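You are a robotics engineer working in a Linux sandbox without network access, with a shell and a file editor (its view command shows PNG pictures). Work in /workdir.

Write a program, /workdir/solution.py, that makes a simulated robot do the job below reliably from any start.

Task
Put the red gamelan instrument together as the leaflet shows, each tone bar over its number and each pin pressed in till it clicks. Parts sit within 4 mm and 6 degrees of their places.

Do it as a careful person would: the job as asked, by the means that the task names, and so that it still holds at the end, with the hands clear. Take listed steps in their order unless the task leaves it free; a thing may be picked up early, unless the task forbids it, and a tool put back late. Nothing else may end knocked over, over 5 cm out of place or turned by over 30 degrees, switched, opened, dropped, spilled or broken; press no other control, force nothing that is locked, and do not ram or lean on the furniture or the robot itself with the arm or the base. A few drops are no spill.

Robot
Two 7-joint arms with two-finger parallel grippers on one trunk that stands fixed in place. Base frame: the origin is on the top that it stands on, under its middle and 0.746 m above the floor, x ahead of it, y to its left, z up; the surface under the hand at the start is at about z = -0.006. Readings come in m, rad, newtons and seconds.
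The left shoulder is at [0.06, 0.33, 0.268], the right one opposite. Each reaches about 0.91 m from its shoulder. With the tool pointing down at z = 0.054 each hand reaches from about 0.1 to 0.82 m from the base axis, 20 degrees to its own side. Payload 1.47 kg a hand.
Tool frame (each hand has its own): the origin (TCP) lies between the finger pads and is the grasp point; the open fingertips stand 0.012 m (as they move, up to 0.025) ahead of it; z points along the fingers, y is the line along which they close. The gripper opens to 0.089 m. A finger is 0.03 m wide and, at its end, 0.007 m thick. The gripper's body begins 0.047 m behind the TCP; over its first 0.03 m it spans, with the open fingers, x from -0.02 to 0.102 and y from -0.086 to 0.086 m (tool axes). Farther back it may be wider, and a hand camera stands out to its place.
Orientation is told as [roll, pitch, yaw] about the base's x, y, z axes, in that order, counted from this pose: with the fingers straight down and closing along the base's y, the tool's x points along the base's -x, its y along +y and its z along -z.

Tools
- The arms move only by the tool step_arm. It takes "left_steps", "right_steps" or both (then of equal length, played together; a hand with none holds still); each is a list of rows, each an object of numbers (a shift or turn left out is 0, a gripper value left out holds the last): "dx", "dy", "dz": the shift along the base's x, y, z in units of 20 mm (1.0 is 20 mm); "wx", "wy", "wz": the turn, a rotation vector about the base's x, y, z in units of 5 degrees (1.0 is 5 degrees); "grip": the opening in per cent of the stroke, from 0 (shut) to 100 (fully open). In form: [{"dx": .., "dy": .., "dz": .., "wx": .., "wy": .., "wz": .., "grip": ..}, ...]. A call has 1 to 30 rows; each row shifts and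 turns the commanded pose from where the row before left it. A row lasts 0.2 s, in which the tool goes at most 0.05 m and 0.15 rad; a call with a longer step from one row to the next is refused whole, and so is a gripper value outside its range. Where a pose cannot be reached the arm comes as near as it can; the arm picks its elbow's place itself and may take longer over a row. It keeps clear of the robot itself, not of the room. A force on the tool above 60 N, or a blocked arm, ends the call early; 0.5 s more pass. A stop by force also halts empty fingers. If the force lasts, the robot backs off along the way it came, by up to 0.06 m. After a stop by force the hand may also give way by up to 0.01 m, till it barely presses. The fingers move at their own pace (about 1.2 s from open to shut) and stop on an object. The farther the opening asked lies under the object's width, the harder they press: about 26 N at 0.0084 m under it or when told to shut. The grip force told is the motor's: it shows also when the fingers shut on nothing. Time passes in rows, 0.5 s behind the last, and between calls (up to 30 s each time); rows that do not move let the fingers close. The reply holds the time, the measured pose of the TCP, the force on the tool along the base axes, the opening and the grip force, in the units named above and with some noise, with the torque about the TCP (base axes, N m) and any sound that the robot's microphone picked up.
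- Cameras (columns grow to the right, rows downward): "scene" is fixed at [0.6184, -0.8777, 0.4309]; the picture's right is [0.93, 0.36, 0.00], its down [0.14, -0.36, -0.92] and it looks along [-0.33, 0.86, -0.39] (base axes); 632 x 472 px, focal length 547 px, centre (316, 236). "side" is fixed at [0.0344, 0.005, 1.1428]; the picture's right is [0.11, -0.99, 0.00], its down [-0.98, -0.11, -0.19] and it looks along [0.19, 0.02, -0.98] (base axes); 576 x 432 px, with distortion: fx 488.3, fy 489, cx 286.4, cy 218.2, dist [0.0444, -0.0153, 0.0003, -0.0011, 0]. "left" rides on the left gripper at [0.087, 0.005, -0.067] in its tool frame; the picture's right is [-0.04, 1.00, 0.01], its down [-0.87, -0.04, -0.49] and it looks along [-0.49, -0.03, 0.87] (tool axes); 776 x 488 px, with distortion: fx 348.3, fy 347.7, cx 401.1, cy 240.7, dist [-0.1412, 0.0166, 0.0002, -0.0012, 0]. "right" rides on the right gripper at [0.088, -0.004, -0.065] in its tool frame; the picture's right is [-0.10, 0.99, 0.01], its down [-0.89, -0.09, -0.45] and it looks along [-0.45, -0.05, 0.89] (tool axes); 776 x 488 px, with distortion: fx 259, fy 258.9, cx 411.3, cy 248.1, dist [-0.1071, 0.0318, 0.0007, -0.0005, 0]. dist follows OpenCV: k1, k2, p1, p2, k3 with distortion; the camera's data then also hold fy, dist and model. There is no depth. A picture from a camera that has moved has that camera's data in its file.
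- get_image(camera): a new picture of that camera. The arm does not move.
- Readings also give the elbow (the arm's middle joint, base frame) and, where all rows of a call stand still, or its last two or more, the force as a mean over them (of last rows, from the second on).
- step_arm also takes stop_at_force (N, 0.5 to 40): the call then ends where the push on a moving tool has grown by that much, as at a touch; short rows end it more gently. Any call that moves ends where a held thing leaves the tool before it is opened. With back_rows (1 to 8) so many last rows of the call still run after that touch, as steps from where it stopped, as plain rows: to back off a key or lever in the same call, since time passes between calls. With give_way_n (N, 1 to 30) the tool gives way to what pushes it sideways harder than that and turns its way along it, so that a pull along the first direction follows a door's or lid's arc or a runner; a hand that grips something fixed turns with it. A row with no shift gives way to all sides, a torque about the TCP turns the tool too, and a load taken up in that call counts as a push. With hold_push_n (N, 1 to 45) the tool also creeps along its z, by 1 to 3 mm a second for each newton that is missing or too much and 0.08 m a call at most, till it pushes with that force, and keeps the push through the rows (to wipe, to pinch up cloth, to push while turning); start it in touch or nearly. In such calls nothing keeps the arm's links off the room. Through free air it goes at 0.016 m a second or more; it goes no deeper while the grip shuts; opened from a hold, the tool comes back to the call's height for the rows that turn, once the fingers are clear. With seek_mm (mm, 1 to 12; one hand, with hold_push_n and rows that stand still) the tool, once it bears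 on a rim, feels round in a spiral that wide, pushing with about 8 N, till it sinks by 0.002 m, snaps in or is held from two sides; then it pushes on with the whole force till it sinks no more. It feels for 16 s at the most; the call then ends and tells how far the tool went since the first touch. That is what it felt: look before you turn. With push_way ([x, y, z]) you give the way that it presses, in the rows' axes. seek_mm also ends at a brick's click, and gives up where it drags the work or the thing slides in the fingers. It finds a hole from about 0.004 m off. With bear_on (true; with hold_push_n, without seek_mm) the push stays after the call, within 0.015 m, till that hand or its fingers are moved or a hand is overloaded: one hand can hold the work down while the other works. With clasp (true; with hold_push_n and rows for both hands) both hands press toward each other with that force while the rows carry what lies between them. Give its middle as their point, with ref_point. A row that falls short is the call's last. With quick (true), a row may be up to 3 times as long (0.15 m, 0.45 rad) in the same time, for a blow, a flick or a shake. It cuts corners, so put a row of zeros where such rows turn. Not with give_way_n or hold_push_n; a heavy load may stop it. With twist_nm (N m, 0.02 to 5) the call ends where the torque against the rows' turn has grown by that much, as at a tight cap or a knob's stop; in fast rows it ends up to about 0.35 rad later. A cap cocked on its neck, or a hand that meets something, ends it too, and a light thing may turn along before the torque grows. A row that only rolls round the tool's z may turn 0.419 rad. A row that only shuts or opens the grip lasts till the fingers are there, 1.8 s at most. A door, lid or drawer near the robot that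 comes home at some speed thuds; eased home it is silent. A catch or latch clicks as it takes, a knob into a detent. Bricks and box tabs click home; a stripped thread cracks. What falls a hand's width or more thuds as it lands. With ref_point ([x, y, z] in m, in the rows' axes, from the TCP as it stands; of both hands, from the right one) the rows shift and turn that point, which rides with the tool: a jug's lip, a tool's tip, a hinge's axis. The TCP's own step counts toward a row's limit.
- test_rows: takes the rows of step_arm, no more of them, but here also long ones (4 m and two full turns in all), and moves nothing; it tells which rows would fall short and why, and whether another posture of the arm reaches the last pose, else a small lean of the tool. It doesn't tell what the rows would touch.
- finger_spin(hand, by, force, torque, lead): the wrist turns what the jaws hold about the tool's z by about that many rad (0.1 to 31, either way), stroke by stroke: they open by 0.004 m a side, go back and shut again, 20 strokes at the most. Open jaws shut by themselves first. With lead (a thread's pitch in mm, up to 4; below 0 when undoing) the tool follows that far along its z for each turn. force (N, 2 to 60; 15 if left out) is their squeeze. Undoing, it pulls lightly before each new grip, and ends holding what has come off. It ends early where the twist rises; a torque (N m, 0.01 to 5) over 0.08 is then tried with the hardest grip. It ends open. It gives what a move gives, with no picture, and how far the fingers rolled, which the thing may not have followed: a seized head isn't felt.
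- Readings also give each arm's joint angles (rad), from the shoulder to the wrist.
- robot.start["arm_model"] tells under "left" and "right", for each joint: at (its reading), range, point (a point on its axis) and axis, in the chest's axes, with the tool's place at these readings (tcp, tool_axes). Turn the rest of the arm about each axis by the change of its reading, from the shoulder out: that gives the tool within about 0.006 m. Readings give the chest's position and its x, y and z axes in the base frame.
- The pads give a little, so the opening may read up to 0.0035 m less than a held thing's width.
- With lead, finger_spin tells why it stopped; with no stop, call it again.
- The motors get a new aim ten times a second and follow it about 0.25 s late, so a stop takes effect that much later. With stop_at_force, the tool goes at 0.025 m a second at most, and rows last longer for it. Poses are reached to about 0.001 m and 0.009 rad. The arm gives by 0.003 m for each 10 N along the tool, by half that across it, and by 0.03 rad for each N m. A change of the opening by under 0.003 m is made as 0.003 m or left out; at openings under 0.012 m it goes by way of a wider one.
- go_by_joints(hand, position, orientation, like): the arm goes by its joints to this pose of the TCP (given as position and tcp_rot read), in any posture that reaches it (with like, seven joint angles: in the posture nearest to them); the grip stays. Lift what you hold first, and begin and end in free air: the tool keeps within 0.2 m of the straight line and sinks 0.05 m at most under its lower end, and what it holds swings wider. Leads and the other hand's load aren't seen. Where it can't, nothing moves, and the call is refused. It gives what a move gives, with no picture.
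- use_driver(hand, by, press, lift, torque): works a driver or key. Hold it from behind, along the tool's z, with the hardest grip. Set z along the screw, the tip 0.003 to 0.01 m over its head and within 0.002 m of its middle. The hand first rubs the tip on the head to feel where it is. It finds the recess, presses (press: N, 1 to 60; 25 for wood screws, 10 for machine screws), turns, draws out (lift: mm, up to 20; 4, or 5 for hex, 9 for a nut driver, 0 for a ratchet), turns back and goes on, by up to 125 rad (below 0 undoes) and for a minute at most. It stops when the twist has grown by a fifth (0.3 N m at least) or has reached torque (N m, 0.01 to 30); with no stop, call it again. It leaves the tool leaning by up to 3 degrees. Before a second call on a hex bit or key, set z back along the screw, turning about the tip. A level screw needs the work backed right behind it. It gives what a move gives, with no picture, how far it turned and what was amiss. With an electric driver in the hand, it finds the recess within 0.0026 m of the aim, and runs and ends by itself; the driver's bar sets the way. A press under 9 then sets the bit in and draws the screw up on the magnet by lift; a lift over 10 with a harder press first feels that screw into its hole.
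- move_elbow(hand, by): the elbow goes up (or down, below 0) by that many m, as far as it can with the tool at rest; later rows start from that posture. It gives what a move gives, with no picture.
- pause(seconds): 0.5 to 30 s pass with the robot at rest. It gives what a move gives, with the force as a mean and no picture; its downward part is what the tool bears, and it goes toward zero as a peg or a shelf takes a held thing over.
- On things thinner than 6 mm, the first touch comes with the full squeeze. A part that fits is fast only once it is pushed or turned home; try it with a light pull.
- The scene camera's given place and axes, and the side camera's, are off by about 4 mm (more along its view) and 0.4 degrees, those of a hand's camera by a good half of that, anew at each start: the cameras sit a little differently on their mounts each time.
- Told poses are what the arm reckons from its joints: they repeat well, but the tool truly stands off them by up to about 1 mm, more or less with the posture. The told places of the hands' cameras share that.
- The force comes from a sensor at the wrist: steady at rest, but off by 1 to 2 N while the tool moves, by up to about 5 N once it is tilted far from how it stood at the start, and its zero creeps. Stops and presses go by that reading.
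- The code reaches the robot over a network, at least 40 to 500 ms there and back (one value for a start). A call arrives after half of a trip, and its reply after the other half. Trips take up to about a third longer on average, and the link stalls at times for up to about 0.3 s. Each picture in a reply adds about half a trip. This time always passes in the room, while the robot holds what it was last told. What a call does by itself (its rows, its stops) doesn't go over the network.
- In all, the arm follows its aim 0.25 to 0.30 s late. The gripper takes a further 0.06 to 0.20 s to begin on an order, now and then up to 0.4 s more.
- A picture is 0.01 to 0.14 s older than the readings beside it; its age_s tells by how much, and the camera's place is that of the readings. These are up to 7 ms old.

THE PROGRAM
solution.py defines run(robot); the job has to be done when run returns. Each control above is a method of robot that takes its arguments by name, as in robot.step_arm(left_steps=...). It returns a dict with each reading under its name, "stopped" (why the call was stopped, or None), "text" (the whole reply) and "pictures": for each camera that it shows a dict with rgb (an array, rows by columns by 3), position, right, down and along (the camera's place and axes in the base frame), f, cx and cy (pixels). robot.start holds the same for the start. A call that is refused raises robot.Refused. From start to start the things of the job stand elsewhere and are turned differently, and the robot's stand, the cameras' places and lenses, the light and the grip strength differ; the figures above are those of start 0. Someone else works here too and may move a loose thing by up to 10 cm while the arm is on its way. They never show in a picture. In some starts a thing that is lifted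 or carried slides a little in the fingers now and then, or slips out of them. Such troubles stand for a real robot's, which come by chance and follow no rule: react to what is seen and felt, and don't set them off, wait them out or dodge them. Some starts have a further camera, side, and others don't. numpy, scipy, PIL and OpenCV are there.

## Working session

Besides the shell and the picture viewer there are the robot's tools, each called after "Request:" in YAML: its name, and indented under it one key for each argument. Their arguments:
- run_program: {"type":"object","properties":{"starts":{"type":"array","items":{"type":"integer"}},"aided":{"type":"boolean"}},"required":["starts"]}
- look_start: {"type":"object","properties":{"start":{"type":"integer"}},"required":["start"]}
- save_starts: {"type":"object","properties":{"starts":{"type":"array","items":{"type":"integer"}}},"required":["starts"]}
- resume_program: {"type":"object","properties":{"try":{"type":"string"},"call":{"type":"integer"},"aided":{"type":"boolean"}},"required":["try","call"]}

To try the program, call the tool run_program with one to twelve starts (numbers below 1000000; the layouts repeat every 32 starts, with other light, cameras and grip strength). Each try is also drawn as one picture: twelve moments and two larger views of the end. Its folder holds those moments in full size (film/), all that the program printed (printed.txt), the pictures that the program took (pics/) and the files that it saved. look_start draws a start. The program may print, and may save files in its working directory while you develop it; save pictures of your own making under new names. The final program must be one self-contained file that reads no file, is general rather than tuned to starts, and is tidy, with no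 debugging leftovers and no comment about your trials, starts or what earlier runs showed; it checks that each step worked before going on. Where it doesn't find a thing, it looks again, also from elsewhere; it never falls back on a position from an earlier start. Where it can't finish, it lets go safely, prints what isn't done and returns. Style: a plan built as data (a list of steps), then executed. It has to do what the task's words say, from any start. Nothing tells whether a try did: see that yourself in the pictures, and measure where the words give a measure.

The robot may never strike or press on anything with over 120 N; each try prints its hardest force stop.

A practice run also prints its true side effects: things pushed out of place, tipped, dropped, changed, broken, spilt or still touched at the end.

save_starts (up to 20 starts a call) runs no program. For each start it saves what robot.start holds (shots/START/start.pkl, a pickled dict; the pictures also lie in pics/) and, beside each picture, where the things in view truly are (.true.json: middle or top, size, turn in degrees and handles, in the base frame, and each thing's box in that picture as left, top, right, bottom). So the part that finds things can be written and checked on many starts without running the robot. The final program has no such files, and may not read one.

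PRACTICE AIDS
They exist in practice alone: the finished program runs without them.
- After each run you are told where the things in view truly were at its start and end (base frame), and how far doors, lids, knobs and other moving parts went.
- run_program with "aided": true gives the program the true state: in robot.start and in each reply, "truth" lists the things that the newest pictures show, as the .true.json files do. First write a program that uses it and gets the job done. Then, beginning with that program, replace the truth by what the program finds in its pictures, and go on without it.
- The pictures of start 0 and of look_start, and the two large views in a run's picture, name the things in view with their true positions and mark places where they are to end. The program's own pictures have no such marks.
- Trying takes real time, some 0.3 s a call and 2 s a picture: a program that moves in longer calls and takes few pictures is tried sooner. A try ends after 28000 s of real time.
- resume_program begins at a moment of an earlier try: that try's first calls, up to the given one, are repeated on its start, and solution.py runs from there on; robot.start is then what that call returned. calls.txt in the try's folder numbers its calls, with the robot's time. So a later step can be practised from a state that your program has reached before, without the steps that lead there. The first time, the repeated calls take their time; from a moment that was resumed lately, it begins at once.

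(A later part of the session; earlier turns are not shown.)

Request:
run_program:
  starts: [1,3,4,5]
  aided: true

```text
start 1: the program ran to its end; ended at 1354 s after 778 calls; force stops 0; side effects: none; picture: runs/020_start1/film.png
truly, at the start (base frame, m): saron trough middle [0.292, 0.181, 0.032], turned -92.0 degrees; tone bar middle [0.099, 0.526, 0.017], turned -176.0 degrees; tone bar middle [0.247, 0.528, 0.017], turned -4.0 degrees; tone bar middle [0.333, -0.246, 0.017], turned -7.0 degrees; tone bar middle [0.389, -0.262, 0.017], turned -13.0 degrees; tone bar middle [0.332, 0.51, 0.017], turned -11.0 degrees; tone bar middle [0.175, 0.533, 0.017], turned -4.0 degrees; tone bar middle [0.266, -0.246, 0.017], turned 158.0 degrees; end scroll middle [0.496, 0.338, 0.046], turned -114.0 degrees; end scroll middle [0.592, -0.174, 0.013], turned 73.0 degrees; wooden mallet middle [0.505, -0.192, 0.022], turned -88.0 degrees; bar pin middle [0.438, 0.487, 0.001], turned 105.0 degrees; bar pin middle [0.45, 0.124, 0.002], turned -104.0 degrees; bar pin middle [0.586, 0.443, 0.002], turned -157.0 degrees; bar pin middle [0.492, 0.506, 0.002], turned -81.0 degrees; bar pin middle [0.549, 0.041, 0.002], turned -81.0 degrees
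truly, at the end (base frame, m): saron trough middle [0.292, 0.181, 0.032], turned -92.0 degrees; tone bar middle [0.321, 0.347, 0.055], turned -91.0 degrees; tone bar middle [0.319, 0.292, 0.055], turned -91.0 degrees; tone bar middle [0.317, 0.237, 0.055], turned -91.0 degrees; tone bar middle [0.315, 0.18, 0.055], turned -91.0 degrees; tone bar middle [0.314, 0.125, 0.055], turned -91.0 degrees; tone bar middle [0.313, 0.069, 0.055], turned -91.0 degrees; tone bar middle [0.312, 0.014, 0.055], turned -92.0 degrees; end scroll middle [0.31, -0.045, 0.072], turned -92.0 degrees; end scroll middle [0.321, 0.406, 0.072], turned 89.0 degrees; wooden mallet middle [0.212, 0.19, 0.028], turned -91.0 degrees; bar pin middle [0.276, 0.126, 0.052], turned -82.0 degrees; bar pin middle [0.278, 0.071, 0.052], turned 106.0 degrees; bar pin middle [0.272, 0.237, 0.052], turned -92.0 degrees; bar pin middle [0.274, 0.182, 0.052], turned 89.0 degrees; bar pin middle [0.27, 0.293, 0.052], turned 92.0 degrees
Trying to press in the pin of tone bar 6: the fingers did not get hold of the pin
Trying to fit the right scroll: the scroll does not go in
The instrument is complete.
real 2042 cpu 146 sim 1354 calls 778 MB 500

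start 3: the program ran to its end; ended at 2082 s after 996 calls; force stops 0; side effects: none; picture: runs/020_start3/film.png
truly, at the start (base frame, m): saron trough middle [0.28, 0.21, 0.033], turned -79.0 degrees; tone bar middle [0.282, -0.202, 0.017], turned 169.0 degrees; tone bar middle [0.217, 0.563, 0.016], turned 19.0 degrees; tone bar middle [0.351, -0.227, 0.017], turned 172.0 degrees; tone bar middle [0.222, -0.189, 0.017], turned 162.0 degrees; tone bar middle [0.356, 0.59, 0.016], turned -168.0 degrees; tone bar middle [0.44, 0.621, 0.016], turned 12.0 degrees; tone bar middle [0.283, 0.574, 0.016], turned -155.0 degrees; end scroll middle [0.442, 0.43, 0.048], turned -101.0 degrees; end scroll middle [0.625, -0.094, 0.014], turned -33.0 degrees; wooden mallet middle [0.447, -0.213, 0.022], turned -90.0 degrees; bar pin middle [0.517, 0.197, 0.001], turned -30.0 degrees; bar pin middle [0.511, 0.441, 0.001], turned 86.0 degrees; bar pin middle [0.641, 0.497, 0.001], turned -13.0 degrees; bar pin middle [0.429, 0.293, 0.001], turned 78.0 degrees; bar pin middle [0.542, -0.056, 0.001], turned 98.0 degrees
truly, at the end (base frame, m): saron trough middle [0.28, 0.21, 0.033], turned -79.0 degrees; tone bar middle [0.273, 0.388, 0.057], turned -79.0 degrees; tone bar middle [0.283, 0.33, 0.057], turned -79.0 degrees; tone bar middle [0.296, 0.272, 0.057], turned -79.0 degrees; tone bar middle [0.306, 0.214, 0.057], turned -79.0 degrees; tone bar middle [0.317, 0.157, 0.057], turned -79.0 degrees; tone bar middle [0.326, 0.099, 0.057], turned -80.0 degrees; tone bar middle [0.337, 0.042, 0.057], turned -79.0 degrees; end scroll middle [0.349, -0.018, 0.075], turned -79.0 degrees; end scroll middle [0.261, 0.449, 0.075], turned 101.0 degrees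; wooden mallet middle [0.196, 0.202, 0.029], turned -80.0 degrees; bar pin middle [0.29, 0.093, 0.054], turned 112.0 degrees; bar pin middle [0.262, 0.207, 0.054], turned -76.0 degrees; bar pin middle [0.233, 0.32, 0.054], turned -92.0 degrees; bar pin middle [0.304, 0.036, 0.054], turned -75.0 degrees; bar pin middle [0.219, 0.377, 0.054], turned -4.0 degrees
Trying to fit the right scroll: no scroll is in sight
Trying to fit the right scroll: the scroll does not go in
The instrument is complete.
real 2996 cpu 206 sim 2081 calls 996 MB 660

start 4: the program ran to its end; ended at 2289 s after 1105 calls; force stops 0; side effects: none; picture: runs/020_start4/film.png
truly, at the start (base frame, m): saron trough middle [0.31, 0.05, 0.038], turned -88.0 degrees; tone bar middle [0.349, 0.467, 0.022], turned -8.0 degrees; tone bar middle [0.283, -0.361, 0.022], turned 154.0 degrees; tone bar middle [0.281, 0.483, 0.022], turned -177.0 degrees; tone bar middle [0.202, 0.471, 0.022], turned -169.0 degrees; tone bar middle [0.413, 0.465, 0.022], turned -2.0 degrees; tone bar middle [0.353, -0.377, 0.022], turned 151.0 degrees; tone bar middle [0.226, -0.333, 0.022], turned 163.0 degrees; end scroll middle [0.458, 0.238, 0.053], turned -90.0 degrees; end scroll middle [0.683, -0.296, 0.019], turned -156.0 degrees; wooden mallet middle [0.497, -0.321, 0.028], turned -91.0 degrees; bar pin middle [0.548, 0.345, 0.006], turned -3.0 degrees; bar pin middle [0.522, 0.193, 0.006], turned 138.0 degrees; bar pin middle [0.482, -0.085, 0.006], turned -176.0 degrees; bar pin middle [0.439, 0.041, 0.006], turned -85.0 degrees; bar pin middle [0.559, -0.226, 0.006], turned 149.0 degrees
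truly, at the end (base frame, m): saron trough middle [0.31, 0.05, 0.038], turned -88.0 degrees; tone bar middle [0.332, 0.227, 0.062], turned -88.0 degrees; tone bar middle [0.333, 0.169, 0.062], turned -88.0 degrees; tone bar middle [0.335, 0.109, 0.062], turned -88.0 degrees; tone bar middle [0.336, 0.05, 0.062], turned -88.0 degrees; tone bar middle [0.338, -0.007, 0.062], turned -88.0 degrees; tone bar middle [0.34, -0.067, 0.062], turned -88.0 degrees; tone bar middle [0.341, -0.127, 0.062], turned -88.0 degrees; end scroll middle [0.342, -0.189, 0.081], turned -88.0 degrees; end scroll middle [0.329, 0.29, 0.081], turned 91.0 degrees; wooden mallet middle [0.226, 0.056, 0.034], turned -88.0 degrees; bar pin middle [0.286, 0.108, 0.059], turned 107.0 degrees; bar pin middle [0.291, 0.049, 0.059], turned 97.0 degrees; bar pin middle [0.281, 0.167, 0.059], turned -88.0 degrees; bar pin middle [0.306, -0.128, 0.059], turned -123.0 degrees; bar pin middle [0.276, 0.226, 0.059], turned 85.0 degrees
Trying to press in the pin of tone bar 7: the fingers did not get hold of the pin
Trying to press in the pin of tone bar 7: the pin slipped
Trying to fit the left scroll: the scroll does not go in
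Trying to fit the right scroll: the scroll is not seen in its place
Trying to fit the right scroll: the fingers did not get hold of the scroll
Trying to fit the right scroll: the fingers did not get hold of the scroll
Trying to lay the mallet in its cradles: the mallet is not seen in its place
The instrument is complete.
real 3373 cpu 257 sim 2289 calls 1105 MB 622

start 5: the program ran to its end; ended at 1272 s after 556 calls; force stops 0; side effects: none; picture: runs/020_start5/film.png
truly, at the start (base frame, m): saron trough middle [0.306, 0.183, 0.037], turned -96.0 degrees; tone bar middle [0.155, -0.166, 0.023], turned 152.0 degrees; tone bar middle [0.374, 0.555, 0.023], turned -174.0 degrees; tone bar middle [0.244, -0.207, 0.023], turned -14.0 degrees; tone bar middle [0.223, 0.553, 0.023], turned -177.0 degrees; tone bar middle [0.305, 0.542, 0.023], turned -11.0 degrees; tone bar middle [0.111, -0.131, 0.023], turned 150.0 degrees; tone bar middle [0.442, 0.549, 0.023], turned -174.0 degrees; end scroll middle [0.588, 0.495, 0.018], turned 179.0 degrees; end scroll middle [0.149, 0.078, 0.018], turned -163.0 degrees; wooden mallet middle [0.351, -0.203, 0.027], turned -75.0 degrees; bar pin middle [0.439, 0.225, 0.006], turned 164.0 degrees; bar pin middle [0.511, 0.026, 0.006], turned -61.0 degrees; bar pin middle [0.543, 0.274, 0.006], turned -86.0 degrees; bar pin middle [0.463, 0.018, 0.006], turned 7.0 degrees; bar pin middle [0.446, 0.276, 0.006], turned 59.0 degrees
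truly, at the end (base frame, m): saron trough middle [0.306, 0.183, 0.037], turned -96.0 degrees; tone bar middle [0.348, 0.351, 0.06], turned -96.0 degrees; tone bar middle [0.342, 0.294, 0.06], turned -96.0 degrees; tone bar middle [0.337, 0.238, 0.06], turned -96.0 degrees; tone bar middle [0.332, 0.179, 0.06], turned -96.0 degrees; tone bar middle [0.325, 0.122, 0.06], turned -96.0 degrees; tone bar middle [0.32, 0.066, 0.06], turned -95.0 degrees; tone bar middle [0.314, 0.009, 0.06], turned -96.0 degrees; end scroll middle [0.588, 0.495, 0.018], turned 179.0 degrees; end scroll middle [0.149, 0.078, 0.018], turned -163.0 degrees; wooden mallet middle [0.351, -0.203, 0.027], turned -75.0 degrees; bar pin middle [0.439, 0.225, 0.006], turned 164.0 degrees; bar pin middle [0.292, 0.299, 0.057], turned -97.0 degrees; bar pin middle [0.288, 0.185, 0.057], turned -99.0 degrees; bar pin middle [0.29, 0.242, 0.057], turned -96.0 degrees; bar pin middle [0.446, 0.279, 0.006], turned 149.0 degrees
Trying to press in the pin of tone bar 5: the fingers did not get hold of the pin
Trying to press in the pin of tone bar 5: the fingers did not get hold of the pin
Trying to press in the pin of tone bar 5: the fingers did not get hold of the pin
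Trying to press in the pin of tone bar 5: the pin is no longer where it was
Trying to press in the pin of tone bar 5: the pin is no longer where it was
Trying to press in the pin of tone bar 5: the fingers did not get hold of the pin
Trying to press in the pin of tone bar 5: the pin is no longer where it was
Trying to press in the pin of tone bar 5: the fingers did not get hold of the pin
Trying to press in the pin of tone bar 5: the fingers did not get hold of the pin
Trying to press in the pin of tone bar 5: the pin is no longer where it was
Trying to press in the pin of tone bar 5: the fingers did not get hold of the pin
Trying to press in the pin of tone bar 5: the fingers did not get hold of the pin
Not done: press in the pin of tone bar 5; press in the pin of tone bar 6; press in the pin of tone bar 7; fit the left scroll; fit the right scroll; lay the mallet in its cradles
real 1801 cpu 311 sim 1272 calls 556 MB 419
```

```bash
cd /workdir && grep -n "pin of tone bar 5" runs/020_start5/log.txt | head -3; n=$(grep -m1 "pin of tone bar 5" runs/020_start5/log.txt | sed 's/\[\([0-9]*\).*/\1/'); ./evl 020_start5 $n 560 190 | head -70; cat exp/pk.py
```

```text
422:[380 775s] >> carry_out e79 press in the pin of tone bar 5
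443:[397 818s] >> carry_out e85 press in the pin of tone bar 5
460:[411 853s] >> carry_out e90 press in the pin of tone bar 5
[380 775s] >> carry_out e79 press in the pin of b 5
[388 787s] take_stock e80 pin 0.07 -> <pin [438 224 5. ] 0.92> <pin [445 275 5. ] 0.85> <pin [444 231 53 ] 0.63>
[388 787s] choose e81 <pin [438 224 5. ] 0.92> -> Way(16 right use 2 c 1.5 w 49 o 55)
[388 787s] choose e82 <pin [445 275 5. ] 0.85> -> Way(13 left use 2 c 1.5 w 49 o 61)
[388 787s] choose e83 <pin [444 231 53 ] 0.63> -> Way(3.5 left use 1 c 0.3 w 5 o 12)
[396 816s] !! pick_up e84 the fingers did not get hold of the pin
[396 816s] !! carry_out e79 the fingers did not get hold of the pin
[397 818s] >> carry_out e85 press in the pin of b 5
[403 825s] take_stock e86 pin 0.07 -> <pin [439 224 5. ] 0.90> <pin [445 275 5. ] 0.83> <pin [444 227 58 ] 0.56>
[403 825s] choose e87 <pin [439 224 5. ] 0.90> -> Way(18 left use 1 c 0.9 w 5 o 17)
[403 825s] choose e88 <pin [445 275 5. ] 0.83> -> Way(12 left use 2 c 1.5 w 49 o 61)
[410 851s] !! pick_up e89 the fingers did not get hold of the pin
[410 851s] !! carry_out e85 the fingers did not get hold of the pin
[411 853s] >> carry_out e90 press in the pin of b 5
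[417 859s] take_stock e91 pin 0.07 -> <pin [436 175 5. ] 0.90> <pin [439 225 5. ] 0.87> <pin [445 274 5. ] 0.80> <pin [440 190 18] 0.67> <pin [444 221 53] 0.55>
[417 859s] choose e92 <pin [436 175 5. ] 0.90> -> Way(12 right use 2 c 1.3 w 49 o 61)
[417 859s] choose e93 <pin [439 225 5. ] 0.87> -> Way(14 left use 2 c 1.3 w 49 o 61)
[417 859s] choose e94 <pin [445 274 5. ] 0.80> -> Way(13 left use 2 c 1.9 w 49 o 61)
[417 859s] choose e95 <pin [440 190 18] 0.67> -> Way(12 left use 2 c 2.7 w 49 o 61)
[425 896s] !! pick_up e96 the fingers did not get hold of the pin
[425 896s] !! carry_out e90 the fingers did not get hold of the pin
[426 897s] >> carry_out e97 press in the pin of b 5
[434 909s] take_stock e98 pin 0.07 -> <pin [439 225 5. ] 0.91> <pin [436 175 5. ] 0.90> <pin [445 274 5. ] 0.84> <pin [442 221 55] 0.60>
[434 909s] choose e99 <pin [439 225 5. ] 0.91> -> Way(13 right use 2 c 1.3 w 49 o 61)
[434 909s] choose e100 <pin [436 175 5. ] 0.90> -> Way(15 left use 1 c 0.9 w 5 o 17)
[434 909s] choose e101 <pin [445 274 5. ] 0.84> -> Way(14 left use 2 c 1.5 w 49 o 61)
[434 909s] choose e102 <pin [442 221 55] 0.60> -> Way(4.9 left use 1 c 0.5 w 5 o 12)
[439 931s] !! pick_up e103 the pin is no longer where it was
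[439 931s] !! carry_out e97 the pin is no longer where it was
[440 933s] >> carry_out e104 press in the pin of b 5
[446 938s] take_stock e105 pin 0.07 -> <pin [439 225 5. ] 0.90> <pin [436 175 5. ] 0.90> <pin [445 274 5. ] 0.83> <pin [443 220 49] 0.63> <pin [440 182 59] 0.49>
[446 938s] choose e106 <pin [439 225 5. ] 0.90> -> Way(12 right use 2 c 1.3 w 49 o 61)
[446 938s] choose e107 <pin [436 175 5. ] 0.90> -> Way(15 left use 1 c 0.9 w 5 o 17)
[446 938s] choose e108 <pin [445 274 5. ] 0.83> -> Way(14 left use 2 c 2.5 w 49 o 61)
[446 938s] choose e109 <pin [443 220 49] 0.63> -> Way(6.0 right use 1 c 0.4 w 5 o 12)
[453 975s] !! pick_up e110 the pin is no longer where it was
[453 975s] !! carry_out e104 the pin is no longer where it was
[454 977s] >> carry_out e111 press in the pin of b 5
[462 988s] take_stock e112 pin 0.07 -> <pin [436 175 5. ] 0.91> <pin [439 225 5. ] 0.91> <pin [445 274 5. ] 0.80> <pin [444 225 44] 0.52>
[462 988s] choose e113 <pin [436 175 5. ] 0.91> -> Way(15 left use 1 c 0.9 w 5 o 17)
[462 988s] choose e114 <pin [439 225 5. ] 0.91> -> Way(13 right use 2 c 1.3 w 49 o 61)
[462 988s] choose e115 <pin [445 274 5. ] 0.80> -> Way(13 left use 2 c 1.9 w 49 o 61)
[469 1023s] !! pick_up e116 the fingers did not get hold of the pin
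[469 1023s] !! carry_out e111 the fingers did not get hold of the pin
[470 1025s] >> carry_out e117 press in the pin of b 5
[476 1031s] take_stock e118 pin 0.07 -> <pin [436 175 5. ] 0.90> <pin [439 224 5. ] 0.89> <pin [445 275 5. ] 0.83> <pin [441 194 19] 0.61> <pin [443 223 47 ] 0.58>
[476 1031s] choose e119 <pin [436 175 5. ] 0.90> -> Way(15 right use 1 c 0.9 w 5 o 17)
[476 1031s] choose e120 <pin [439 224 5. ] 0.89> -> Way(15 left use 2 c 1.3 w 49 o 61)
[476 1031s] choose e121 <pin [445 275 5. ] 0.83> -> Way(15 left use 1 c 0.9 w 5 o 17)
[476 1031s] choose e122 <pin [441 194 19] 0.61> -> Way(14 left use 2 c 2.1 w 49 o 61)
[476 1031s] choose e123 <pin [443 223 47 ] 0.58> -> Way(8.1 right use 1 c 0.9 w 5 o 12)
[481 1066s] !! pick_up e124 the pin is no longer where it was
[481 1066s] !! carry_out e117 the pin is no longer where it was
[482 1068s] >> carry_out e125 press in the pin of b 5
[490 1080s] take_stock e126 pin 0.07 -> <pin [439 225 5. ] 0.91> <pin [436 175 5. ] 0.90> <pin [445 274 5. ] 0.86> <pin [439 191 21] 0.63> <pin [441 221 58] 0.48>
[490 1080s] choose e127 <pin [439 225 5. ] 0.91> -> Way(14 right use 2 c 1.3 w 49 o 61)
[490 1080s] choose e128 <pin [436 175 5. ] 0.90> -> Way(14 right use 2 c 1.3 w 49 o 61)
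[490 1080s] choose e129 <pin [445 274 5. ] 0.86> -> Way(14 left use 2 c 1.0 w 49 o 61)
[490 1080s] choose e130 <pin [439 191 21] 0.63> -> Way(15 left use 0 c 0.5 w 14 o 26)
[499 1118s] !! pick_up e131 the fingers did not get hold of the pin
[499 1118s] !! carry_out e125 the fingers did not get hold of the pin
[500 1119s] >> carry_out e132 press in the pin of b 5
[508 1131s] take_stock e133 pin 0.07 -> <pin [439 225 5. ] 0.93> <pin [436 175 5. ] 0.90> <pin [445 277 5. ] 0.84> <pin [442 223 56] 0.55>
[508 1131s] choose e134 <pin [439 225 5. ] 0.93> -> Way(17 right use 2 c 1.3 w 49 o 61)
[508 1131s] choose e135 <pin [436 175 5. ] 0.90> -> Way(15 left use 1 c 0.9 w 5 o 17)
[508 1131s] choose e136 <pin [445 277 5. ] 0.84> -> Way(14 left use 2 c 1.0 w 49 o 61)
[514 1162s] !! pick_up e137 the fingers did not get hold of the pin
[514 1162s] !! carry_out e132 the fingers did not get hold of the pin
[515 1163s] >> carry_out e138 press in the pin of b 5
[521 1170s] take_stock e139 pin 0.07 -> <pin [439 225 5. ] 0.90> <pin [436 175 5. ] 0.90> <pin [445 277 5. ] 0.87> <pin [439 187 29] 0.71> <pin [444 223 58] 0.60>
# pk.py run:e ... : pick_up events: close view with planned fingers, pre-grasp picture, next picture
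from dev import *
ims=[]
for a in sys.argv[1:]:
    r,e=a.split(':') if ':' in a else (r,a); c=ev(r,e); job=c['job']; part,way,cl=c['args'][:3]; T=part.frame@way.grasp['tool']
    tr=[(np.array(t['centre'])*1e3,t['yaw']) for t in (c['truth'] or []) if norm(np.array(t['centre'])-part.centre)<0.02]
    print(a,show(part),'true',tr,'table',round(job.room.table_z*1e3,1),'sc',round(job.room.scale,3),'axis',part.frame[:3,1],'lean',np.degrees(lean(T)).round(),'tcp',T[:3,3]*1e3)
    P=carry(T,hand_points(np.array([way.opening]))[0]); P=P[P[:,2]<P[:,2].min()+0.008]
    for v in part.views[:3]:
        im=over(v,[part],4)
        for p in (v.project(P)+.5)*4: cv2.circle(im,tuple(p.astype(int)),1,(0,255,255),-1)
        im=crop(v,im,part.centre,max(0.05,1.3*part.kind.shape.radius),4,300); cv2.putText(im,a,(4,14),0,0.5,(0,255,255)); ims.append(im)
    while len(ims)%4!=3: ims.append(im*0)
    n=c['n']+1
    while not os.path.exists(f'/workdir/runs/{r}/d/v{n}.pkl'): n+=1
    v=raw_view(r,n,job); ims.append(crop(v,over(v,[part],4),part.centre,max(0.05,1.3*part.kind.shape.radius),4,300))
mont(ims,'v/a.png',4)
```

```bash
cd /workdir && ./py exp/pk.py 020_start5:84 96 131 137 && ./lg 020_start5 509 515
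```

```text
020_start5:84 <pin [444.47  231.416  53.015] 0.63> true [] table -2.4 sc 0.982 axis [ 0.273  0.962 -0.   ] lean 0.0 tcp [438.351 209.819  71.339]
96 <pin [436.367 175.552   4.963] 0.90> true [] table -2.4 sc 0.982 axis [0.259 0.966 0.   ] lean 0.0 tcp [431.239 175.244  21.977]
131 <pin [439.245 225.606   4.963] 0.91> true [(array([439., 225.,   6.]), 164.0)] table -2.4 sc 0.982 axis [ 0.277  0.961 -0.   ] lean 0.0 tcp [434.112 225.39   21.977]
137 <pin [445.366 277.585   4.963] 0.84> true [(array([446., 279.,   6.]), 149.0)] table -2.4 sc 0.982 axis [-0.507 -0.862  0.   ] lean 0.0 tcp [445.657 277.827  21.977]
[509 1146s] l st [0. 0. 13.2] p [457. 118.6 179.6] F [-0.3 0.1 -0.5] w 60.9
[510 1151s] l go p [445.5 278. 178.8] F [-0.2 -0.5 -0.1] w 60.3
[511 1156s] l st [0.2 -0.2 -106.8] sf=6.0 p [445.3 277.6 71.7] F [0. -0.7 0. ] w 60.9
[513 1159s] l st [0.4 0.2 -49.7] sf=4.0 p [446.3 277.5 34.1] F [-0.5 -0.2 0.9] w 60.9 TOUCH
[514 1162s] l st [-0.2 -0.1 50. ] sf=20 p [446. 277.7 84.1] F [0. -0.2 -0.6] w 60.9
[514 1162s] !! pick_up e137 the fingers did not get hold of the pin
[514 1162s] !! carry_out e132 the fingers did not get hold of the pin
[515 1163s] l st [0. 0. 95.1] p [445.6 277.7 179.2] F [-0.2 -0.3 0.2] w 60.3
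[515 1163s] >> carry_out e138 press in the pin of tone bar 5
```

View /workdir/v/a.png

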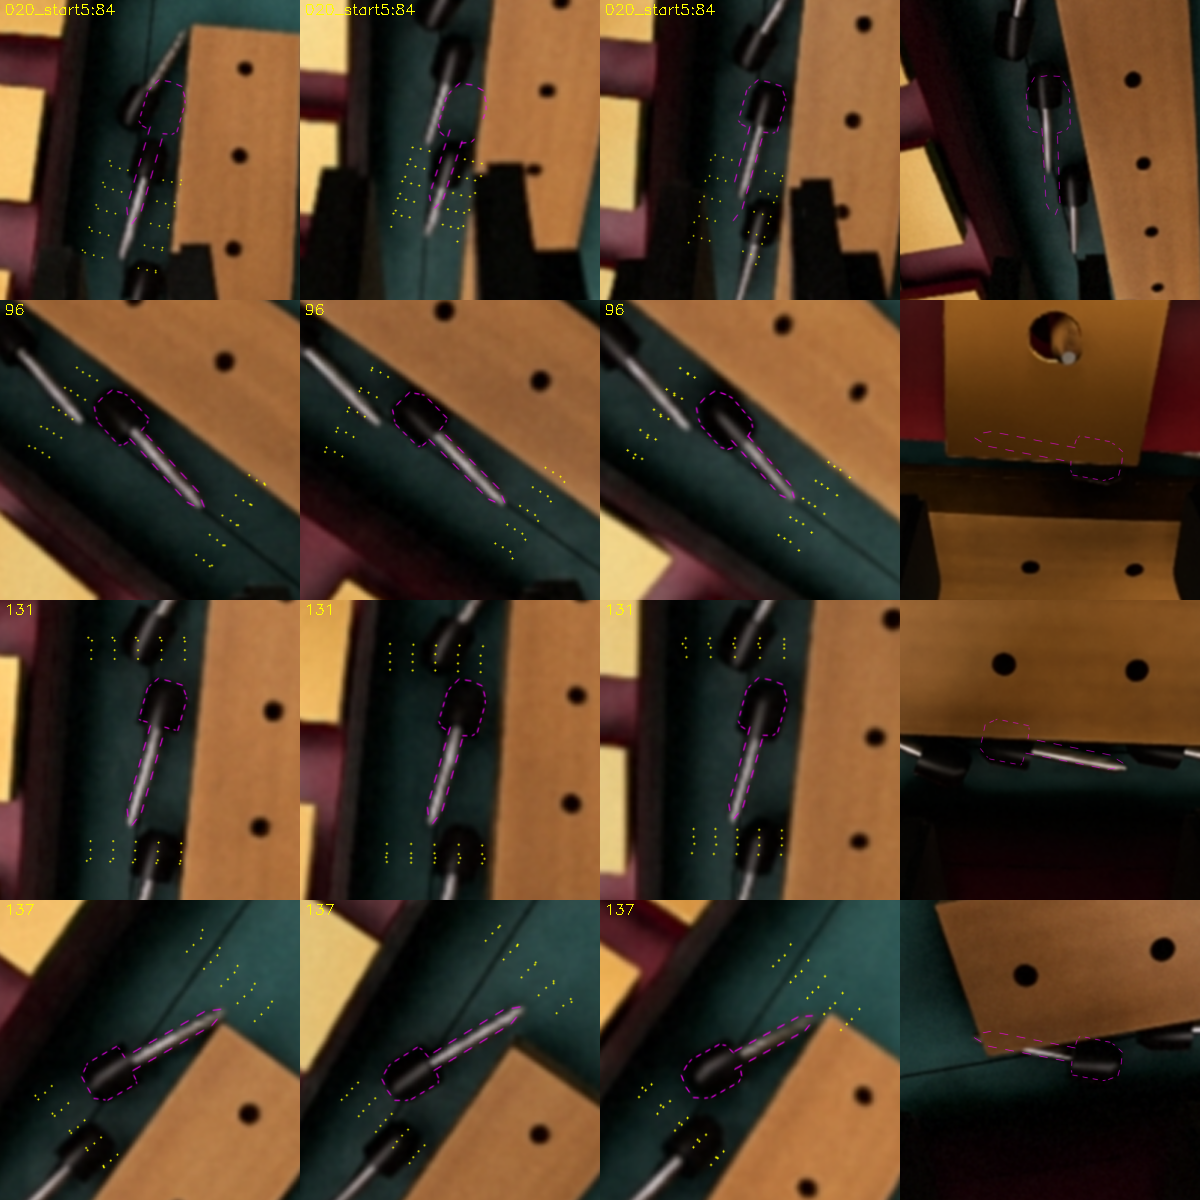

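```bash
cd /workdir && for s in 1 3 4; do echo == $s; grep -n '!! [a-bd-z]' runs/020_start$s/log.txt | cut -c1-120; done; n=$(grep -m1 "right scroll" runs/020_start1/log.txt | sed 's/\[\([0-9]*\).*/\1/'); ./lg 020_start1 $n $((n+62)) 130 | grep -v "go p"
```

```text
== 1
517:[469 856s] !! pick_up e88 the fingers did not get hold of the pin
761:[684 1197s] !! insert e112 the scroll does not go in
== 3
915:[902 1874s] !! insert e128 the scroll does not go in
== 4
560:[510 1141s] !! pick_up e97 the fingers did not get hold of the pin
581:[528 1180s] !! set_down e102 the pin slipped
767:[713 1532s] !! insert e119 the scroll does not go in
977:[930 1962s] !! pick_up e142 the fingers did not get hold of the scroll
1000:[949 2003s] !! pick_up e147 the fingers did not get hold of the scroll
[609 1091s] trough_drift 0 -> [0.1 0.2 0. 0. 0. 0. ] (0.0s)
[609 1091s] follow_trough -> [0. 0. 0. 0. 0. -0.] (0.0s)
[609 1091s] trough_drift -> [0.1 0.2 0. 0. 0. 0. ] (0.0s)
[609 1091s] seen_near -> [-0.8 -0. 0.1 -0. 0.1 0. ] (0.2s)
[609 1091s] sits e107 fit the left scroll -> True (0.2s)
[609 1091s] >> carry_out e108 fit the right scroll
[612 1097s] l st [150.3 -45.2 -48.1] p [505.7 278. 219.2] F [0.2 0.2 -1.6] w 48.3
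[614 1100s] l st [82.8 -19.9 -9. ] p [589.3 257.3 210.1] F [1. -0.8 -2.8] w 48.3
[615 1100s] take_stock e109 scroll 0.07 -> <scroll [499. 347.2 49. ] 0.51> (3.6s)
[615 1100s] choose e110 <scroll [499. 347.2 49. ] 0.51> -> Way(1.0 right use 0 c 0.0 w 38 o 50) (0.2s)
[615 1100s] >> pick_up e111 <scroll [499. 347.2 49. ] 0.51> Way(1.0 right use 0 c 0.0 w 38 o 50)
[619 1114s] r st [0 0 0] p [484.4 311.9 172. ] F [0.7 -0.8 -0.4] w 50.4
[620 1116s] r st [-0.2 0.2 -39.4] sf=6.0 p [484.2 312.1 132.5] F [0.7 -0.5 -0.1] w 50.4
[622 1120s] r st [8. 19.1 -45.4] sf=4.0 p [492.3 331.3 88.2] F [0.5 -0.5 -0.1] w 50.4
[623 1121s] r st [0 0 0] p [492.3 331.2 88. ] F [0.4 -0.7 0.4] w 38.8
[624 1123s] r st [0. 0. 30.] sf=40 p [492. 330.7 118.3] F [0.3 -0.6 -0.7] w 38.8
[625 1125s] r st [0. 0. 111.5] p [492.1 331.2 229.4] F [0.5 -0.5 -0.1] w 38.5
[625 1125s] >> insert e112 right fit the right scroll
[627 1131s] r st [0. -0. -73.8] sf=6.0 p [309.2 -42.9 152.8] F [0.5 -0.6 -0.5] w 38.5
[628 1131s] HELD scroll [-11.2 0. 2.6] tilt 25
[628 1131s] trough_drift -> [-0.3 0.3 0. 0. 0. 0. ] (0.0s)
[629 1133s] r st [0.2 0.3 -13.6] sf=4.0 p [309.1 -42.9 139.1] F [0.5 -0.8 -0.5] w 38.5
[630 1134s] r st [0.3 0.3 -12.9] sf=4.0 p [309.3 -43.4 138. ] F [0.5 -1.4 -0.5] w 38.5 TOUCH
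[631 1135s] r st [0. 0. 12.] p [309.4 -42.8 151.1] F [0.5 -0.7 -0.6] w 38.5
[632 1136s] r st [0. 0.2 1.1] sf=6.0 p [309.4 -42.5 152. ] F [0.5 -0.7 -0.6] w 38.5
[633 1136s] HELD scroll [-11.3 0.6 2.9] tilt 25
[633 1136s] trough_drift -> [-0.2 0.2 0. 0. 0. 0. ] (0.0s)
[634 1138s] r st [0. -0.1 -12.8] sf=4.0 p [309.6 -42.2 139.7] F [0.9 -1.7 1. ] w 38.5
[635 1139s] r st [-0.2 -0.4 -13.5] sf=4.0 p [309.7 -43. 139.6] F [0.3 -0.7 -0.7] w 38.5 TOUCH
[636 1140s] r st [0. 0. 12.] p [309.2 -42.5 151.1] F [0.4 -0.6 -0.6] w 38.5
[637 1141s] r st [0.2 -0.1 1.1] sf=6.0 p [309.1 -42.4 152.6] F [0.6 -0.3 -0.9] w 38.5
[638 1141s] HELD scroll [-11.5 -0.1 2.5] tilt 25
[638 1141s] trough_drift -> [-0.3 0.3 0. 0. 0. 0. ] (0.0s)
[639 1144s] r st [0.4 2.8 -13.4] sf=4.0 p [310.3 -39.1 141.3] F [0.3 -1.1 0.7] w 38.5 TOUCH
[640 1145s] r st [0. 0. 12.] p [310.3 -40.1 153. ] F [0.6 -0.6 -0.5] w 38.5
[641 1146s] r st [-0.9 -2.5 -0.8] sf=6.0 p [309.3 -41.9 152.9] F [0.6 -0.9 -0.4] w 38.5
[642 1146s] HELD scroll [-12.1 -0.2 2.8] tilt 25
[642 1146s] trough_drift -> [-0.3 0.2 0. 0. 0. 0. ] (0.0s)
[643 1148s] r st [0.1 -3.7 -13.7] sf=4.0 p [309.3 -46.1 138.6] F [0.2 -0.6 -0.5] w 38.5
[644 1150s] r st [0.1 0.5 -12.4] sf=4.0 p [309.2 -47. 129.6] F [0.2 -3.1 0.2] w 38.5 TOUCH
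[645 1151s] r st [0. 0. 16.6] p [309.6 -45.4 146.5] F [0.7 -0.8 -0.6] w 38.5
[646 1152s] r st [-0.2 2.8 5.7] sf=6.0 p [308.7 -42.9 152.4] F [0.4 -0.4 -0.4] w 38.5
[647 1152s] HELD scroll [-11.1 -0.5 3.3] tilt 25
[647 1152s] trough_drift -> [-0.3 0.1 0. 0. 0. 0. ] (0.0s)
[648 1154s] r st [3.5 1.7 -13.2] sf=4.0 p [312.7 -42. 140. ] F [0.3 -1.6 0.6] w 38.5 TOUCH
[649 1155s] r st [0. 0. 12.] p [312.3 -40.9 152.3] F [0.5 -0.7 -0.5] w 38.5
[650 1156s] r st [-2.9 -1.7 -0.1] sf=6.0 p [308.9 -42.4 152.1] F [0.5 -0.6 -0.5] w 38.5
[651 1156s] HELD scroll [-11.6 0.3 3. ] tilt 25
[651 1156s] trough_drift -> [-0.2 0.3 0. 0. 0. 0. ] (0.0s)
[652 1158s] r st [-2.2 -1.7 -12.9] sf=4.0 p [306.9 -44.7 139.4] F [0.5 -0.4 -0.4] w 38.5
[653 1160s] r st [-0.2 0.6 -13.2] sf=4.0 p [307.1 -45.6 131.6] F [0.4 -2.9 -0.4] w 38.5 TOUCH
[654 1161s] r st [0. 0. 14.6] p [306.9 -44.3 146.9] F [0.6 -0.6 -0.4] w 38.5
[655 1162s] r st [2.5 1.7 5.3] sf=6.0 p [309.5 -42.7 152.1] F [0.7 -0.7 -0.4] w 38.5
[656 1162s] HELD scroll [-11.3 -0. 3. ] tilt 25
[656 1162s] trough_drift -> [-0.4 0.2 0. 0. 0. 0. ] (0.0s)
[657 1164s] r st [2.6 -1.5 -12.9] sf=4.0 p [311.9 -44.3 140.2] F [0.3 -0.6 -0.2] w 38.5
[658 1166s] r st [0.2 0.1 -14. ] sf=4.0 p [312. -45.4 132.4] F [0.3 -2.8 0.2] w 38.5 TOUCH
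[659 1167s] r st [0. 0. 13.8] p [312. -44.1 146.4] F [0.5 -0.6 -0.6] w 38.5
[660 1168s] r st [-2.6 1.5 5.8] sf=6.0 p [309.4 -43.6 152.3] F [0.5 -0.9 -0.5] w 38.5
[661 1168s] HELD scroll [-11.6 0.1 3.1] tilt 25
[661 1168s] trough_drift -> [-0.4 0.3 0. 0. 0. -0. ] (0.0s)
[662 1170s] r st [-2.6 2.5 -13.1] sf=4.0 p [306.8 -41. 139.5] F [1.1 -1.8 1. ] w 38.5
[663 1171s] r st [-0. -0.1 -13.3] sf=4.0 p [306.9 -41.4 139.4] F [0.2 -1.6 1.2] w 38.5 TOUCH
[664 1172s] r st [0. 0. 12.] p [306.8 -40.5 151.7] F [0.4 -0.5 -0.5] w 38.5
[665 1173s] r st [2.6 -2.1 0.5] sf=6.0 p [309.6 -43.4 152.2] F [0.4 -0.5 -0.3] w 38.5
[666 1173s] HELD scroll [-11. -0.1 3. ] tilt 25
[666 1173s] trough_drift -> [-0.5 0.3 0. 0. 0. 0. ] (0.0s)
[667 1176s] r st [0. 6.8 -13. ] sf=4.0 p [310. -36.5 141.1] F [0.2 -0.6 0.5] w 38.5 TOUCH
[668 1177s] r st [0. 0. 12.] p [309.4 -36.9 152.7] F [0.6 -0.8 -0.6] w 38.5
[669 1178s] r st [0. -5.7 -0.5] sf=6.0 p [309.9 -42.8 152.4] F [0.5 -0.6 -0.4] w 38.5
[670 1178s] HELD scroll [-11.1 0.2 3.3] tilt 26
[670 1178s] trough_drift -> [-0.5 0.2 0. 0. 0. 0. ] (0.0s)
[671 1180s] r st [-0.6 -5.8 -13.2] sf=4.0 p [309.2 -48.1 139.2] F [0.8 -0.5 -0.3] w 38.5
```

```bash
cd /workdir && for s in 3 4; do n=$(grep -m1 "left scroll" runs/020_start$s/log.txt | sed 's/\[\([0-9]*\).*/\1/'); ./evl 020_start$s $n 2000 150 | grep -v "follow_tr\|>> carry" | awk '/HELD/{if(h)next; h=1; print; next} {h=0; print}' | grep -v "0.07 -> *$" ; done
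```

```text
[634 1399s] take_stock e110 scroll 0.07 -> <scroll [624 -93 13] 0.74>
[634 1399s] choose e111 <scroll [624 -93 13] 0.74> -> Way(4.1 right use 1 c 1.5 w 18 o 30)
[643 1424s] >> hand_over e113 right
[651 1445s] >> insert e114 left fit the left scroll
[656 1458s] . HELD scroll [1.4 0.7 0.3] tilt 2
[656 1458s] trough_drift -> [-0.4 0.3 0. 0. 0. -0. ]
[668 1482s] trough_drift 0 -> [0.1 0.1 0. 0. 0. -0. ]
[668 1482s] trough_drift -> [0.1 0.1 0. 0. 0. -0. ]
[668 1482s] seen_near -> [-1.2 -0. 0. 0. -0.1 0. ]
[668 1482s] sits e115 fit the left scroll -> True
[705 1542s] take_stock e117 scroll -> <scroll [440 441 56] 0.31>
[711 1555s] take_stock e118 scroll 0.07 -> <scroll [436 441 49] 0.33>
[746 1611s] take_stock e119 scroll -> <scroll [438 428 59 ] 0.38>
[752 1622s] take_stock e121 scroll 0.2 ->
[787 1678s] take_stock e122 scroll ->
[787 1678s] !! carry_out e116 no scroll is in sight
[819 1730s] REFUSED go_by_joints {'hand': 'left', 'position': [0.55635999228343, 0.12328423948389283, 0.19612789660116628], 'like': [0.491034925100829
[825 1740s] take_stock e124 scroll -> <scroll [445 425 41] 0.32>
[831 1752s] take_stock e125 scroll 0.07 -> <scroll [440 438 51] 0.45>
[831 1752s] choose e126 <scroll [440 438 51] 0.45> -> Way(1.0 left use 0 c 0.1 w 40 o 52)
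[839 1772s] >> insert e128 left fit the right scroll
[842 1779s] . HELD scroll [-10 0.9 2.7] tilt 26
[842 1779s] trough_drift -> [-0.2 -0.2 -0. 0. 0. 0. ]
[847 1786s] . HELD scroll [-10 0.1 3.7] tilt 26
[847 1786s] trough_drift -> [-0.4 -0.3 -0. 0. 0. 0.1]
[852 1794s] . HELD scroll [-10 0.7 3.3] tilt 26
[852 1794s] trough_drift -> [-0.5 -0.1 -0. 0. 0. 0. ]
[857 1801s] . HELD scroll [-9.6 0.7 2.6] tilt 26
[857 1801s] trough_drift -> [-0.7 -0.1 -0. 0. 0. 0. ]
[862 1809s] . HELD scroll [-10 0.8 3.1] tilt 26
[862 1809s] trough_drift -> [-0.3 -0.5 -0. 0. 0. 0. ]
[867 1816s] . HELD scroll [-10 0.5 3.2] tilt 26
[867 1816s] trough_drift -> [-0.2 -0.3 -0. 0. 0. 0. ]
[872 1824s] . HELD scroll [-9.9 0.3 3.7] tilt 26
[872 1824s] trough_drift -> [-0.3 -0.2 -0. 0. 0. 0. ]
[877 1832s] . HELD scroll [-9.9 -0. 3.8] tilt 26
[877 1832s] trough_drift -> [-0.3 -0.1 -0. 0. 0. 0. ]
[882 1839s] . HELD scroll [-10 0.4 3.8] tilt 26
[882 1839s] trough_drift -> [-0.3 -0.3 -0. 0. 0. 0. ]
[887 1847s] . HELD scroll [-10 0.2 3.1] tilt 26
[887 1847s] trough_drift -> [-0.2 -0.3 -0. 0. 0. 0. ]
[893 1857s] . HELD scroll [-9.8 -0. 3.8] tilt 26
[893 1857s] trough_drift -> [-0.2 -0.3 0. 0. 0. 0. ]
[898 1864s] . HELD scroll [-9.7 0.7 2.9] tilt 26
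[898 1864s] trough_drift -> [-0.1 -0.3 0. 0. 0. 0. ]
[902 1874s] !! insert e128 the scroll does not go in
[902 1874s] !! carry_out e123 the scroll does not go in
[903 1875s] >> set_down e129 left
[917 1904s] trough_drift 0 -> [0. -0.2 -0. 0. 0. 0. ]
[917 1904s] trough_drift -> [0. -0.2 -0. 0. 0. 0. ]
[917 1904s] seen_near -> None
[917 1904s] sits e131 fit the right scroll -> False
[924 1917s] take_stock e132 scroll 0.07 -> <scroll [156 -51 11] 0.67>
[924 1917s] choose e133 <scroll [156 -51 11] 0.67> -> Way(3.7 left use 1 c 2.5 w 28 o 40)
[934 1949s] >> hand_over e135 left
[942 1965s] >> insert e136 right fit the right scroll
[949 1978s] . HELD scroll [-0.2 0. -0.6] tilt 2
[949 1978s] trough_drift -> [-0.2 0.2 0. 0. 0. 0. ]
[961 2001s] trough_drift 0 -> [0. 0.1 -0. 0. 0. 0. ]
[961 2001s] trough_drift -> [0. 0.1 -0. 0. 0. 0. ]
[961 2001s] seen_near -> [-1.1 0. 0.2 0. -0.2 0. ]
[961 2001s] sits e137 fit the right scroll -> True
[967 2011s] take_stock e139 mallet 0.07 -> <mallet [446 -213 23] 0.80>
[967 2011s] choose e140 <mallet [446 -213 23] 0.80> -> Way(3.7 right use 0 c 0.5 w 13 o 25)
[975 2036s] >> insert e142 right lay the mallet in its cradles
[978 2045s] . HELD mallet [0.1 0.2 1. ] tilt 0
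[978 2045s] trough_drift -> [-0.2 0.2 -0. 0. 0. 0. ]
[987 2066s] REFUSED go_by_joints {'hand': 'left', 'position': [0.3075403521546587, 0.23469648776758212, 0.184002036219783], 'like': [0.089305347899399
[994 2076s] trough_drift 0 -> [-0.2 0. -0. 0. 0. -0. ]
[994 2076s] trough_drift -> [-0.2 0. -0. 0. 0. -0. ]
[994 2076s] sits e143 lay the mallet in its cradles -> True
[632 1386s] take_stock e115 scroll 0.07 -> <scroll [683 -296 19] 0.68>
[632 1386s] choose e116 <scroll [683 -296 19] 0.68> -> Way(0.8 right use 1 c 0.0 w 18 o 30)
[640 1408s] >> hand_over e118 right
[649 1428s] >> insert e119 left fit the left scroll
[655 1442s] . HELD scroll [-2.2 -0.3 0.6] tilt 1
[655 1442s] trough_drift -> [0.1 -0.3 -0. 0. 0. -0. ]
[660 1450s] . HELD scroll [-1.8 -0.7 0.4] tilt 0
[660 1450s] trough_drift -> [0.3 -0.3 -0. 0. 0. -0. ]
[665 1458s] . HELD scroll [-1.6 -0.5 0.8] tilt 1
[665 1458s] trough_drift -> [0.4 -0.1 -0. 0. 0. -0. ]
[670 1465s] . HELD scroll [-1.3 -0.7 0.6] tilt 1
[670 1465s] trough_drift -> [0.2 -0.3 -0. 0. 0. -0. ]
[675 1472s] . HELD scroll [-2.2 -0.3 0.9] tilt 0
[675 1472s] trough_drift -> [0.3 -0.2 -0. 0. 0. -0. ]
[680 1481s] . HELD scroll [-2.2 -0.9 0.6] tilt 1
[680 1481s] trough_drift -> [0.3 -0.4 -0. 0. 0. -0. ]
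[685 1488s] . HELD scroll [-1.6 -1.3 0.6] tilt 1
[685 1488s] trough_drift -> [0.2 -0.2 -0. 0. 0. -0. ]
[690 1496s] . HELD scroll [-1.8 -0.6 1.1] tilt 0
[690 1496s] trough_drift -> [0.2 -0.3 -0. 0. 0. -0. ]
[695 1503s] . HELD scroll [-2. -0.7 0.6] tilt 0
[695 1503s] trough_drift -> [0.3 -0.3 -0. 0. 0. -0. ]
[700 1511s] . HELD scroll [-1.3 -0.7 1.2] tilt 1
[700 1511s] trough_drift -> [0.2 -0.3 -0. 0. 0. -0. ]
[705 1518s] . HELD scroll [-2.3 -0.7 1.2] tilt 0
[705 1518s] trough_drift -> [0.1 -0.3 -0. 0. 0. -0. ]
[710 1526s] . HELD scroll [-2.1 -0.5 0.8] tilt 0
[710 1526s] trough_drift -> [0.2 -0.2 -0. 0. 0. -0. ]
[713 1532s] !! insert e119 the scroll does not go in
[713 1532s] !! carry_out e114 the scroll does not go in
[714 1533s] >> set_down e120 left
[729 1568s] trough_drift 0 -> [-0.2 0.4 -0. 0. 0. -0. ]
[729 1568s] trough_drift -> [-0.2 0.4 -0. 0. 0. -0. ]
[729 1568s] seen_near -> None
[729 1568s] sits e122 fit the left scroll -> False
[735 1578s] take_stock e123 scroll 0.07 -> <scroll [189 -84 16] 0.58>
[735 1578s] choose e124 <scroll [189 -84 16] 0.58> -> Way(3.2 left use 0 c 0.2 w 41 o 53)
[744 1603s] >> insert e126 left fit the left scroll
[748 1610s] . HELD scroll [0.4 -0.2 -0.9] tilt 2
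[748 1610s] trough_drift -> [1. 0.2 -0. 0. 0. -0. ]
[760 1632s] trough_drift 0 -> [-0.1 0.2 -0. 0. 0. -0.1]
[760 1632s] trough_drift -> [-0.1 0.2 -0. 0. 0. -0.1]
[760 1632s] seen_near -> [-0.7 -0. -0.3 -0. -0.3 0. ]
[760 1632s] sits e127 fit the left scroll -> True
[795 1691s] take_stock e129 scroll -> <scroll [453 247 54] 0.34>
[801 1706s] take_stock e130 scroll 0.07 -> <scroll [450 249 60 ] 0.42>
[801 1706s] choose e131 <scroll [450 249 60 ] 0.42> -> Way(0.9 left use 0 c 0.0 w 41 o 53)
[809 1726s] >> insert e133 left fit the right scroll
[813 1735s] . HELD scroll [12 -1.4 2.1] tilt 23
[813 1735s] trough_drift -> [0.2 -0.2 -0. 0. 0. -0.1]
[818 1742s] . HELD scroll [13 -0.7 2.1] tilt 24
[818 1742s] trough_drift -> [0. -0.2 -0. 0. 0. -0.1]
[823 1749s] . HELD scroll [13 -0.5 2.2] tilt 25
[823 1749s] trough_drift -> [-0.1 -0.5 -0. 0. 0. -0. ]
[829 1760s] . HELD scroll [14 -1.3 1.9] tilt 26
[829 1760s] trough_drift -> [-0.1 -0.4 -0. 0. 0. -0.1]
[834 1767s] . HELD scroll [14 -0.6 1.1] tilt 27
[834 1767s] trough_drift -> [0. -0.1 -0. 0. 0. -0.1]
[840 1777s] . HELD scroll [14 -0.9 1.6] tilt 28
[840 1777s] trough_drift -> [-0. -0.4 -0. 0. 0. -0.1]
[846 1788s] . HELD scroll [16 -0.6 -0.6] tilt 31
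[846 1788s] trough_drift -> [0.1 -0.3 -0. 0. 0. -0.1]
[852 1798s] . HELD scroll [15 -0.6 -0.1] tilt 31
[852 1798s] trough_drift -> [0.2 -0.4 -0. 0. 0. -0. ]
[858 1808s] . HELD scroll [16 -0.5 -0.6] tilt 31
[858 1808s] trough_drift -> [-0.1 -0.3 -0. 0. 0. -0. ]
[872 1836s] trough_drift 0 -> [0.5 0.2 -0. 0. 0. 0. ]
[872 1836s] trough_drift -> [0.5 0.2 -0. 0. 0. 0. ]
[872 1836s] seen_near -> None
[872 1836s] sits e134 fit the right scroll -> False
[872 1836s] !! carry_out e128 the scroll is not seen in its place
[878 1848s] trough_drift 0 -> [0.7 0.5 -0. 0. 0. 0. ]
[878 1848s] trough_drift -> [0.7 0.5 -0. 0. 0. 0. ]
[878 1848s] seen_near -> None
[878 1848s] sits e136 fit the right scroll -> False
[884 1858s] take_stock e138 scroll 0.2 -> <scroll [344 -222 46] 0.37>
[917 1918s] take_stock e139 scroll -> <scroll [344 -228 47] 0.53>
[923 1938s] take_stock e140 scroll 0.07 -> <scroll [344 -236 50] 0.45>
[923 1938s] choose e141 <scroll [344 -236 50] 0.45> -> Way(3.4 right use 1 c 1.5 w 28 o 40)
[930 1962s] !! pick_up e142 the fingers did not get hold of the scroll
[930 1962s] !! carry_out e135 the fingers did not get hold of the scroll
[937 1972s] trough_drift 0 -> [0.7 0.2 -0. 0. 0. 0. ]
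[937 1972s] trough_drift -> [0.7 0.2 -0. 0. 0. 0. ]
[937 1972s] seen_near -> None
[937 1972s] sits e144 fit the right scroll -> False
[943 1982s] take_stock e145 scroll 0.07 -> <scroll [343 -235 50] 0.48>
[943 1982s] choose e146 <scroll [343 -235 50] 0.48> -> Way(5.3 right use 0 c 0.2 w 41 o 47)
[949 2003s] !! pick_up e147 the fingers did not get hold of the scroll
[949 2003s] !! carry_out e143 the fingers did not get hold of the scroll
[956 2013s] trough_drift 0 -> [0.7 0.3 -0. 0. 0. -0. ]
[956 2013s] trough_drift -> [0.7 0.3 -0. 0. 0. -0. ]
[956 2013s] seen_near -> None
[956 2013s] sits e149 fit the right scroll -> False
[962 2024s] take_stock e150 scroll 0.07 -> <scroll [345 -229 46] 0.53>
[962 2024s] choose e151 <scroll [345 -229 46] 0.53> -> Way(4.2 right use 0 c 1.4 w 41 o 53)
[970 2046s] >> insert e153 right fit the right scroll
[974 2054s] . HELD scroll [0.6 0.4 -1.1] tilt 0
[974 2054s] trough_drift -> [0.8 0.1 -0. 0. 0. 0. ]
[986 2075s] trough_drift 0 -> [0.6 0.3 -0. 0. 0. 0. ]
[986 2075s] trough_drift -> [0.6 0.3 -0. 0. 0. 0. ]
[986 2075s] seen_near -> [-1. -0.1 0.6 0. 0. 0. ]
[986 2075s] sits e154 fit the right scroll -> True
[992 2083s] take_stock e156 mallet 0.07 -> <mallet [497 -320 28] 0.74>
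[992 2083s] choose e157 <mallet [497 -320 28] 0.74> -> Way(2.7 right use 0 c 0.2 w 13 o 25)
[1000 2103s] >> insert e159 right lay the mallet in its cradles
[1004 2114s] . HELD mallet [-1.2 0.1 0.7] tilt 9
[1004 2114s] trough_drift -> [0. 0.4 -0. 0. 0. 0. ]
[1016 2134s] trough_drift 0 -> [1.2 0.1 -0. 0. 0. 0.1]
[1016 2134s] trough_drift -> [1.2 0.1 -0. 0. 0. 0.1]
[1016 2134s] sits e160 lay the mallet in its cradles -> False
[1016 2134s] !! carry_out e155 the mallet is not seen in its place
[1022 2142s] trough_drift 0 -> [0.9 0.1 -0. 0. 0. 0.1]
[1022 2142s] trough_drift -> [0.9 0.1 -0. 0. 0. 0.1]
[1022 2142s] sits e162 lay the mallet in its cradles -> False
[1028 2150s] take_stock e163 mallet 0.07 -> <mallet [225 56 36] 0.44>
[1028 2150s] take_stock e164 mallet 0.2 -> <mallet [225 56 36] 0.44>
[1072 2218s] take_stock e167 mallet -> <mallet [225 56 37 ] 0.54>
[1078 2233s] take_stock e168 mallet 0.07 -> <mallet [225 56 35] 0.61>
[1078 2233s] choose e169 <mallet [225 56 35] 0.61> -> Way(11 left use 0 c 0.0 w 13 o 25)
[1088 2258s] >> insert e171 left lay the mallet in its cradles
[1091 2264s] . HELD mallet [0.9 -0.8 2. ] tilt 9
[1091 2264s] trough_drift -> [0.2 -0.7 -0. 0. 0. -0. ]
[1103 2284s] trough_drift 0 -> [-1.4 0.1 0. 0. 0. 0. ]
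[1103 2284s] trough_drift -> [-1.4 0.1 0. 0. 0. 0. ]
[1103 2284s] sits e172 lay the mallet in its cradles -> True
```

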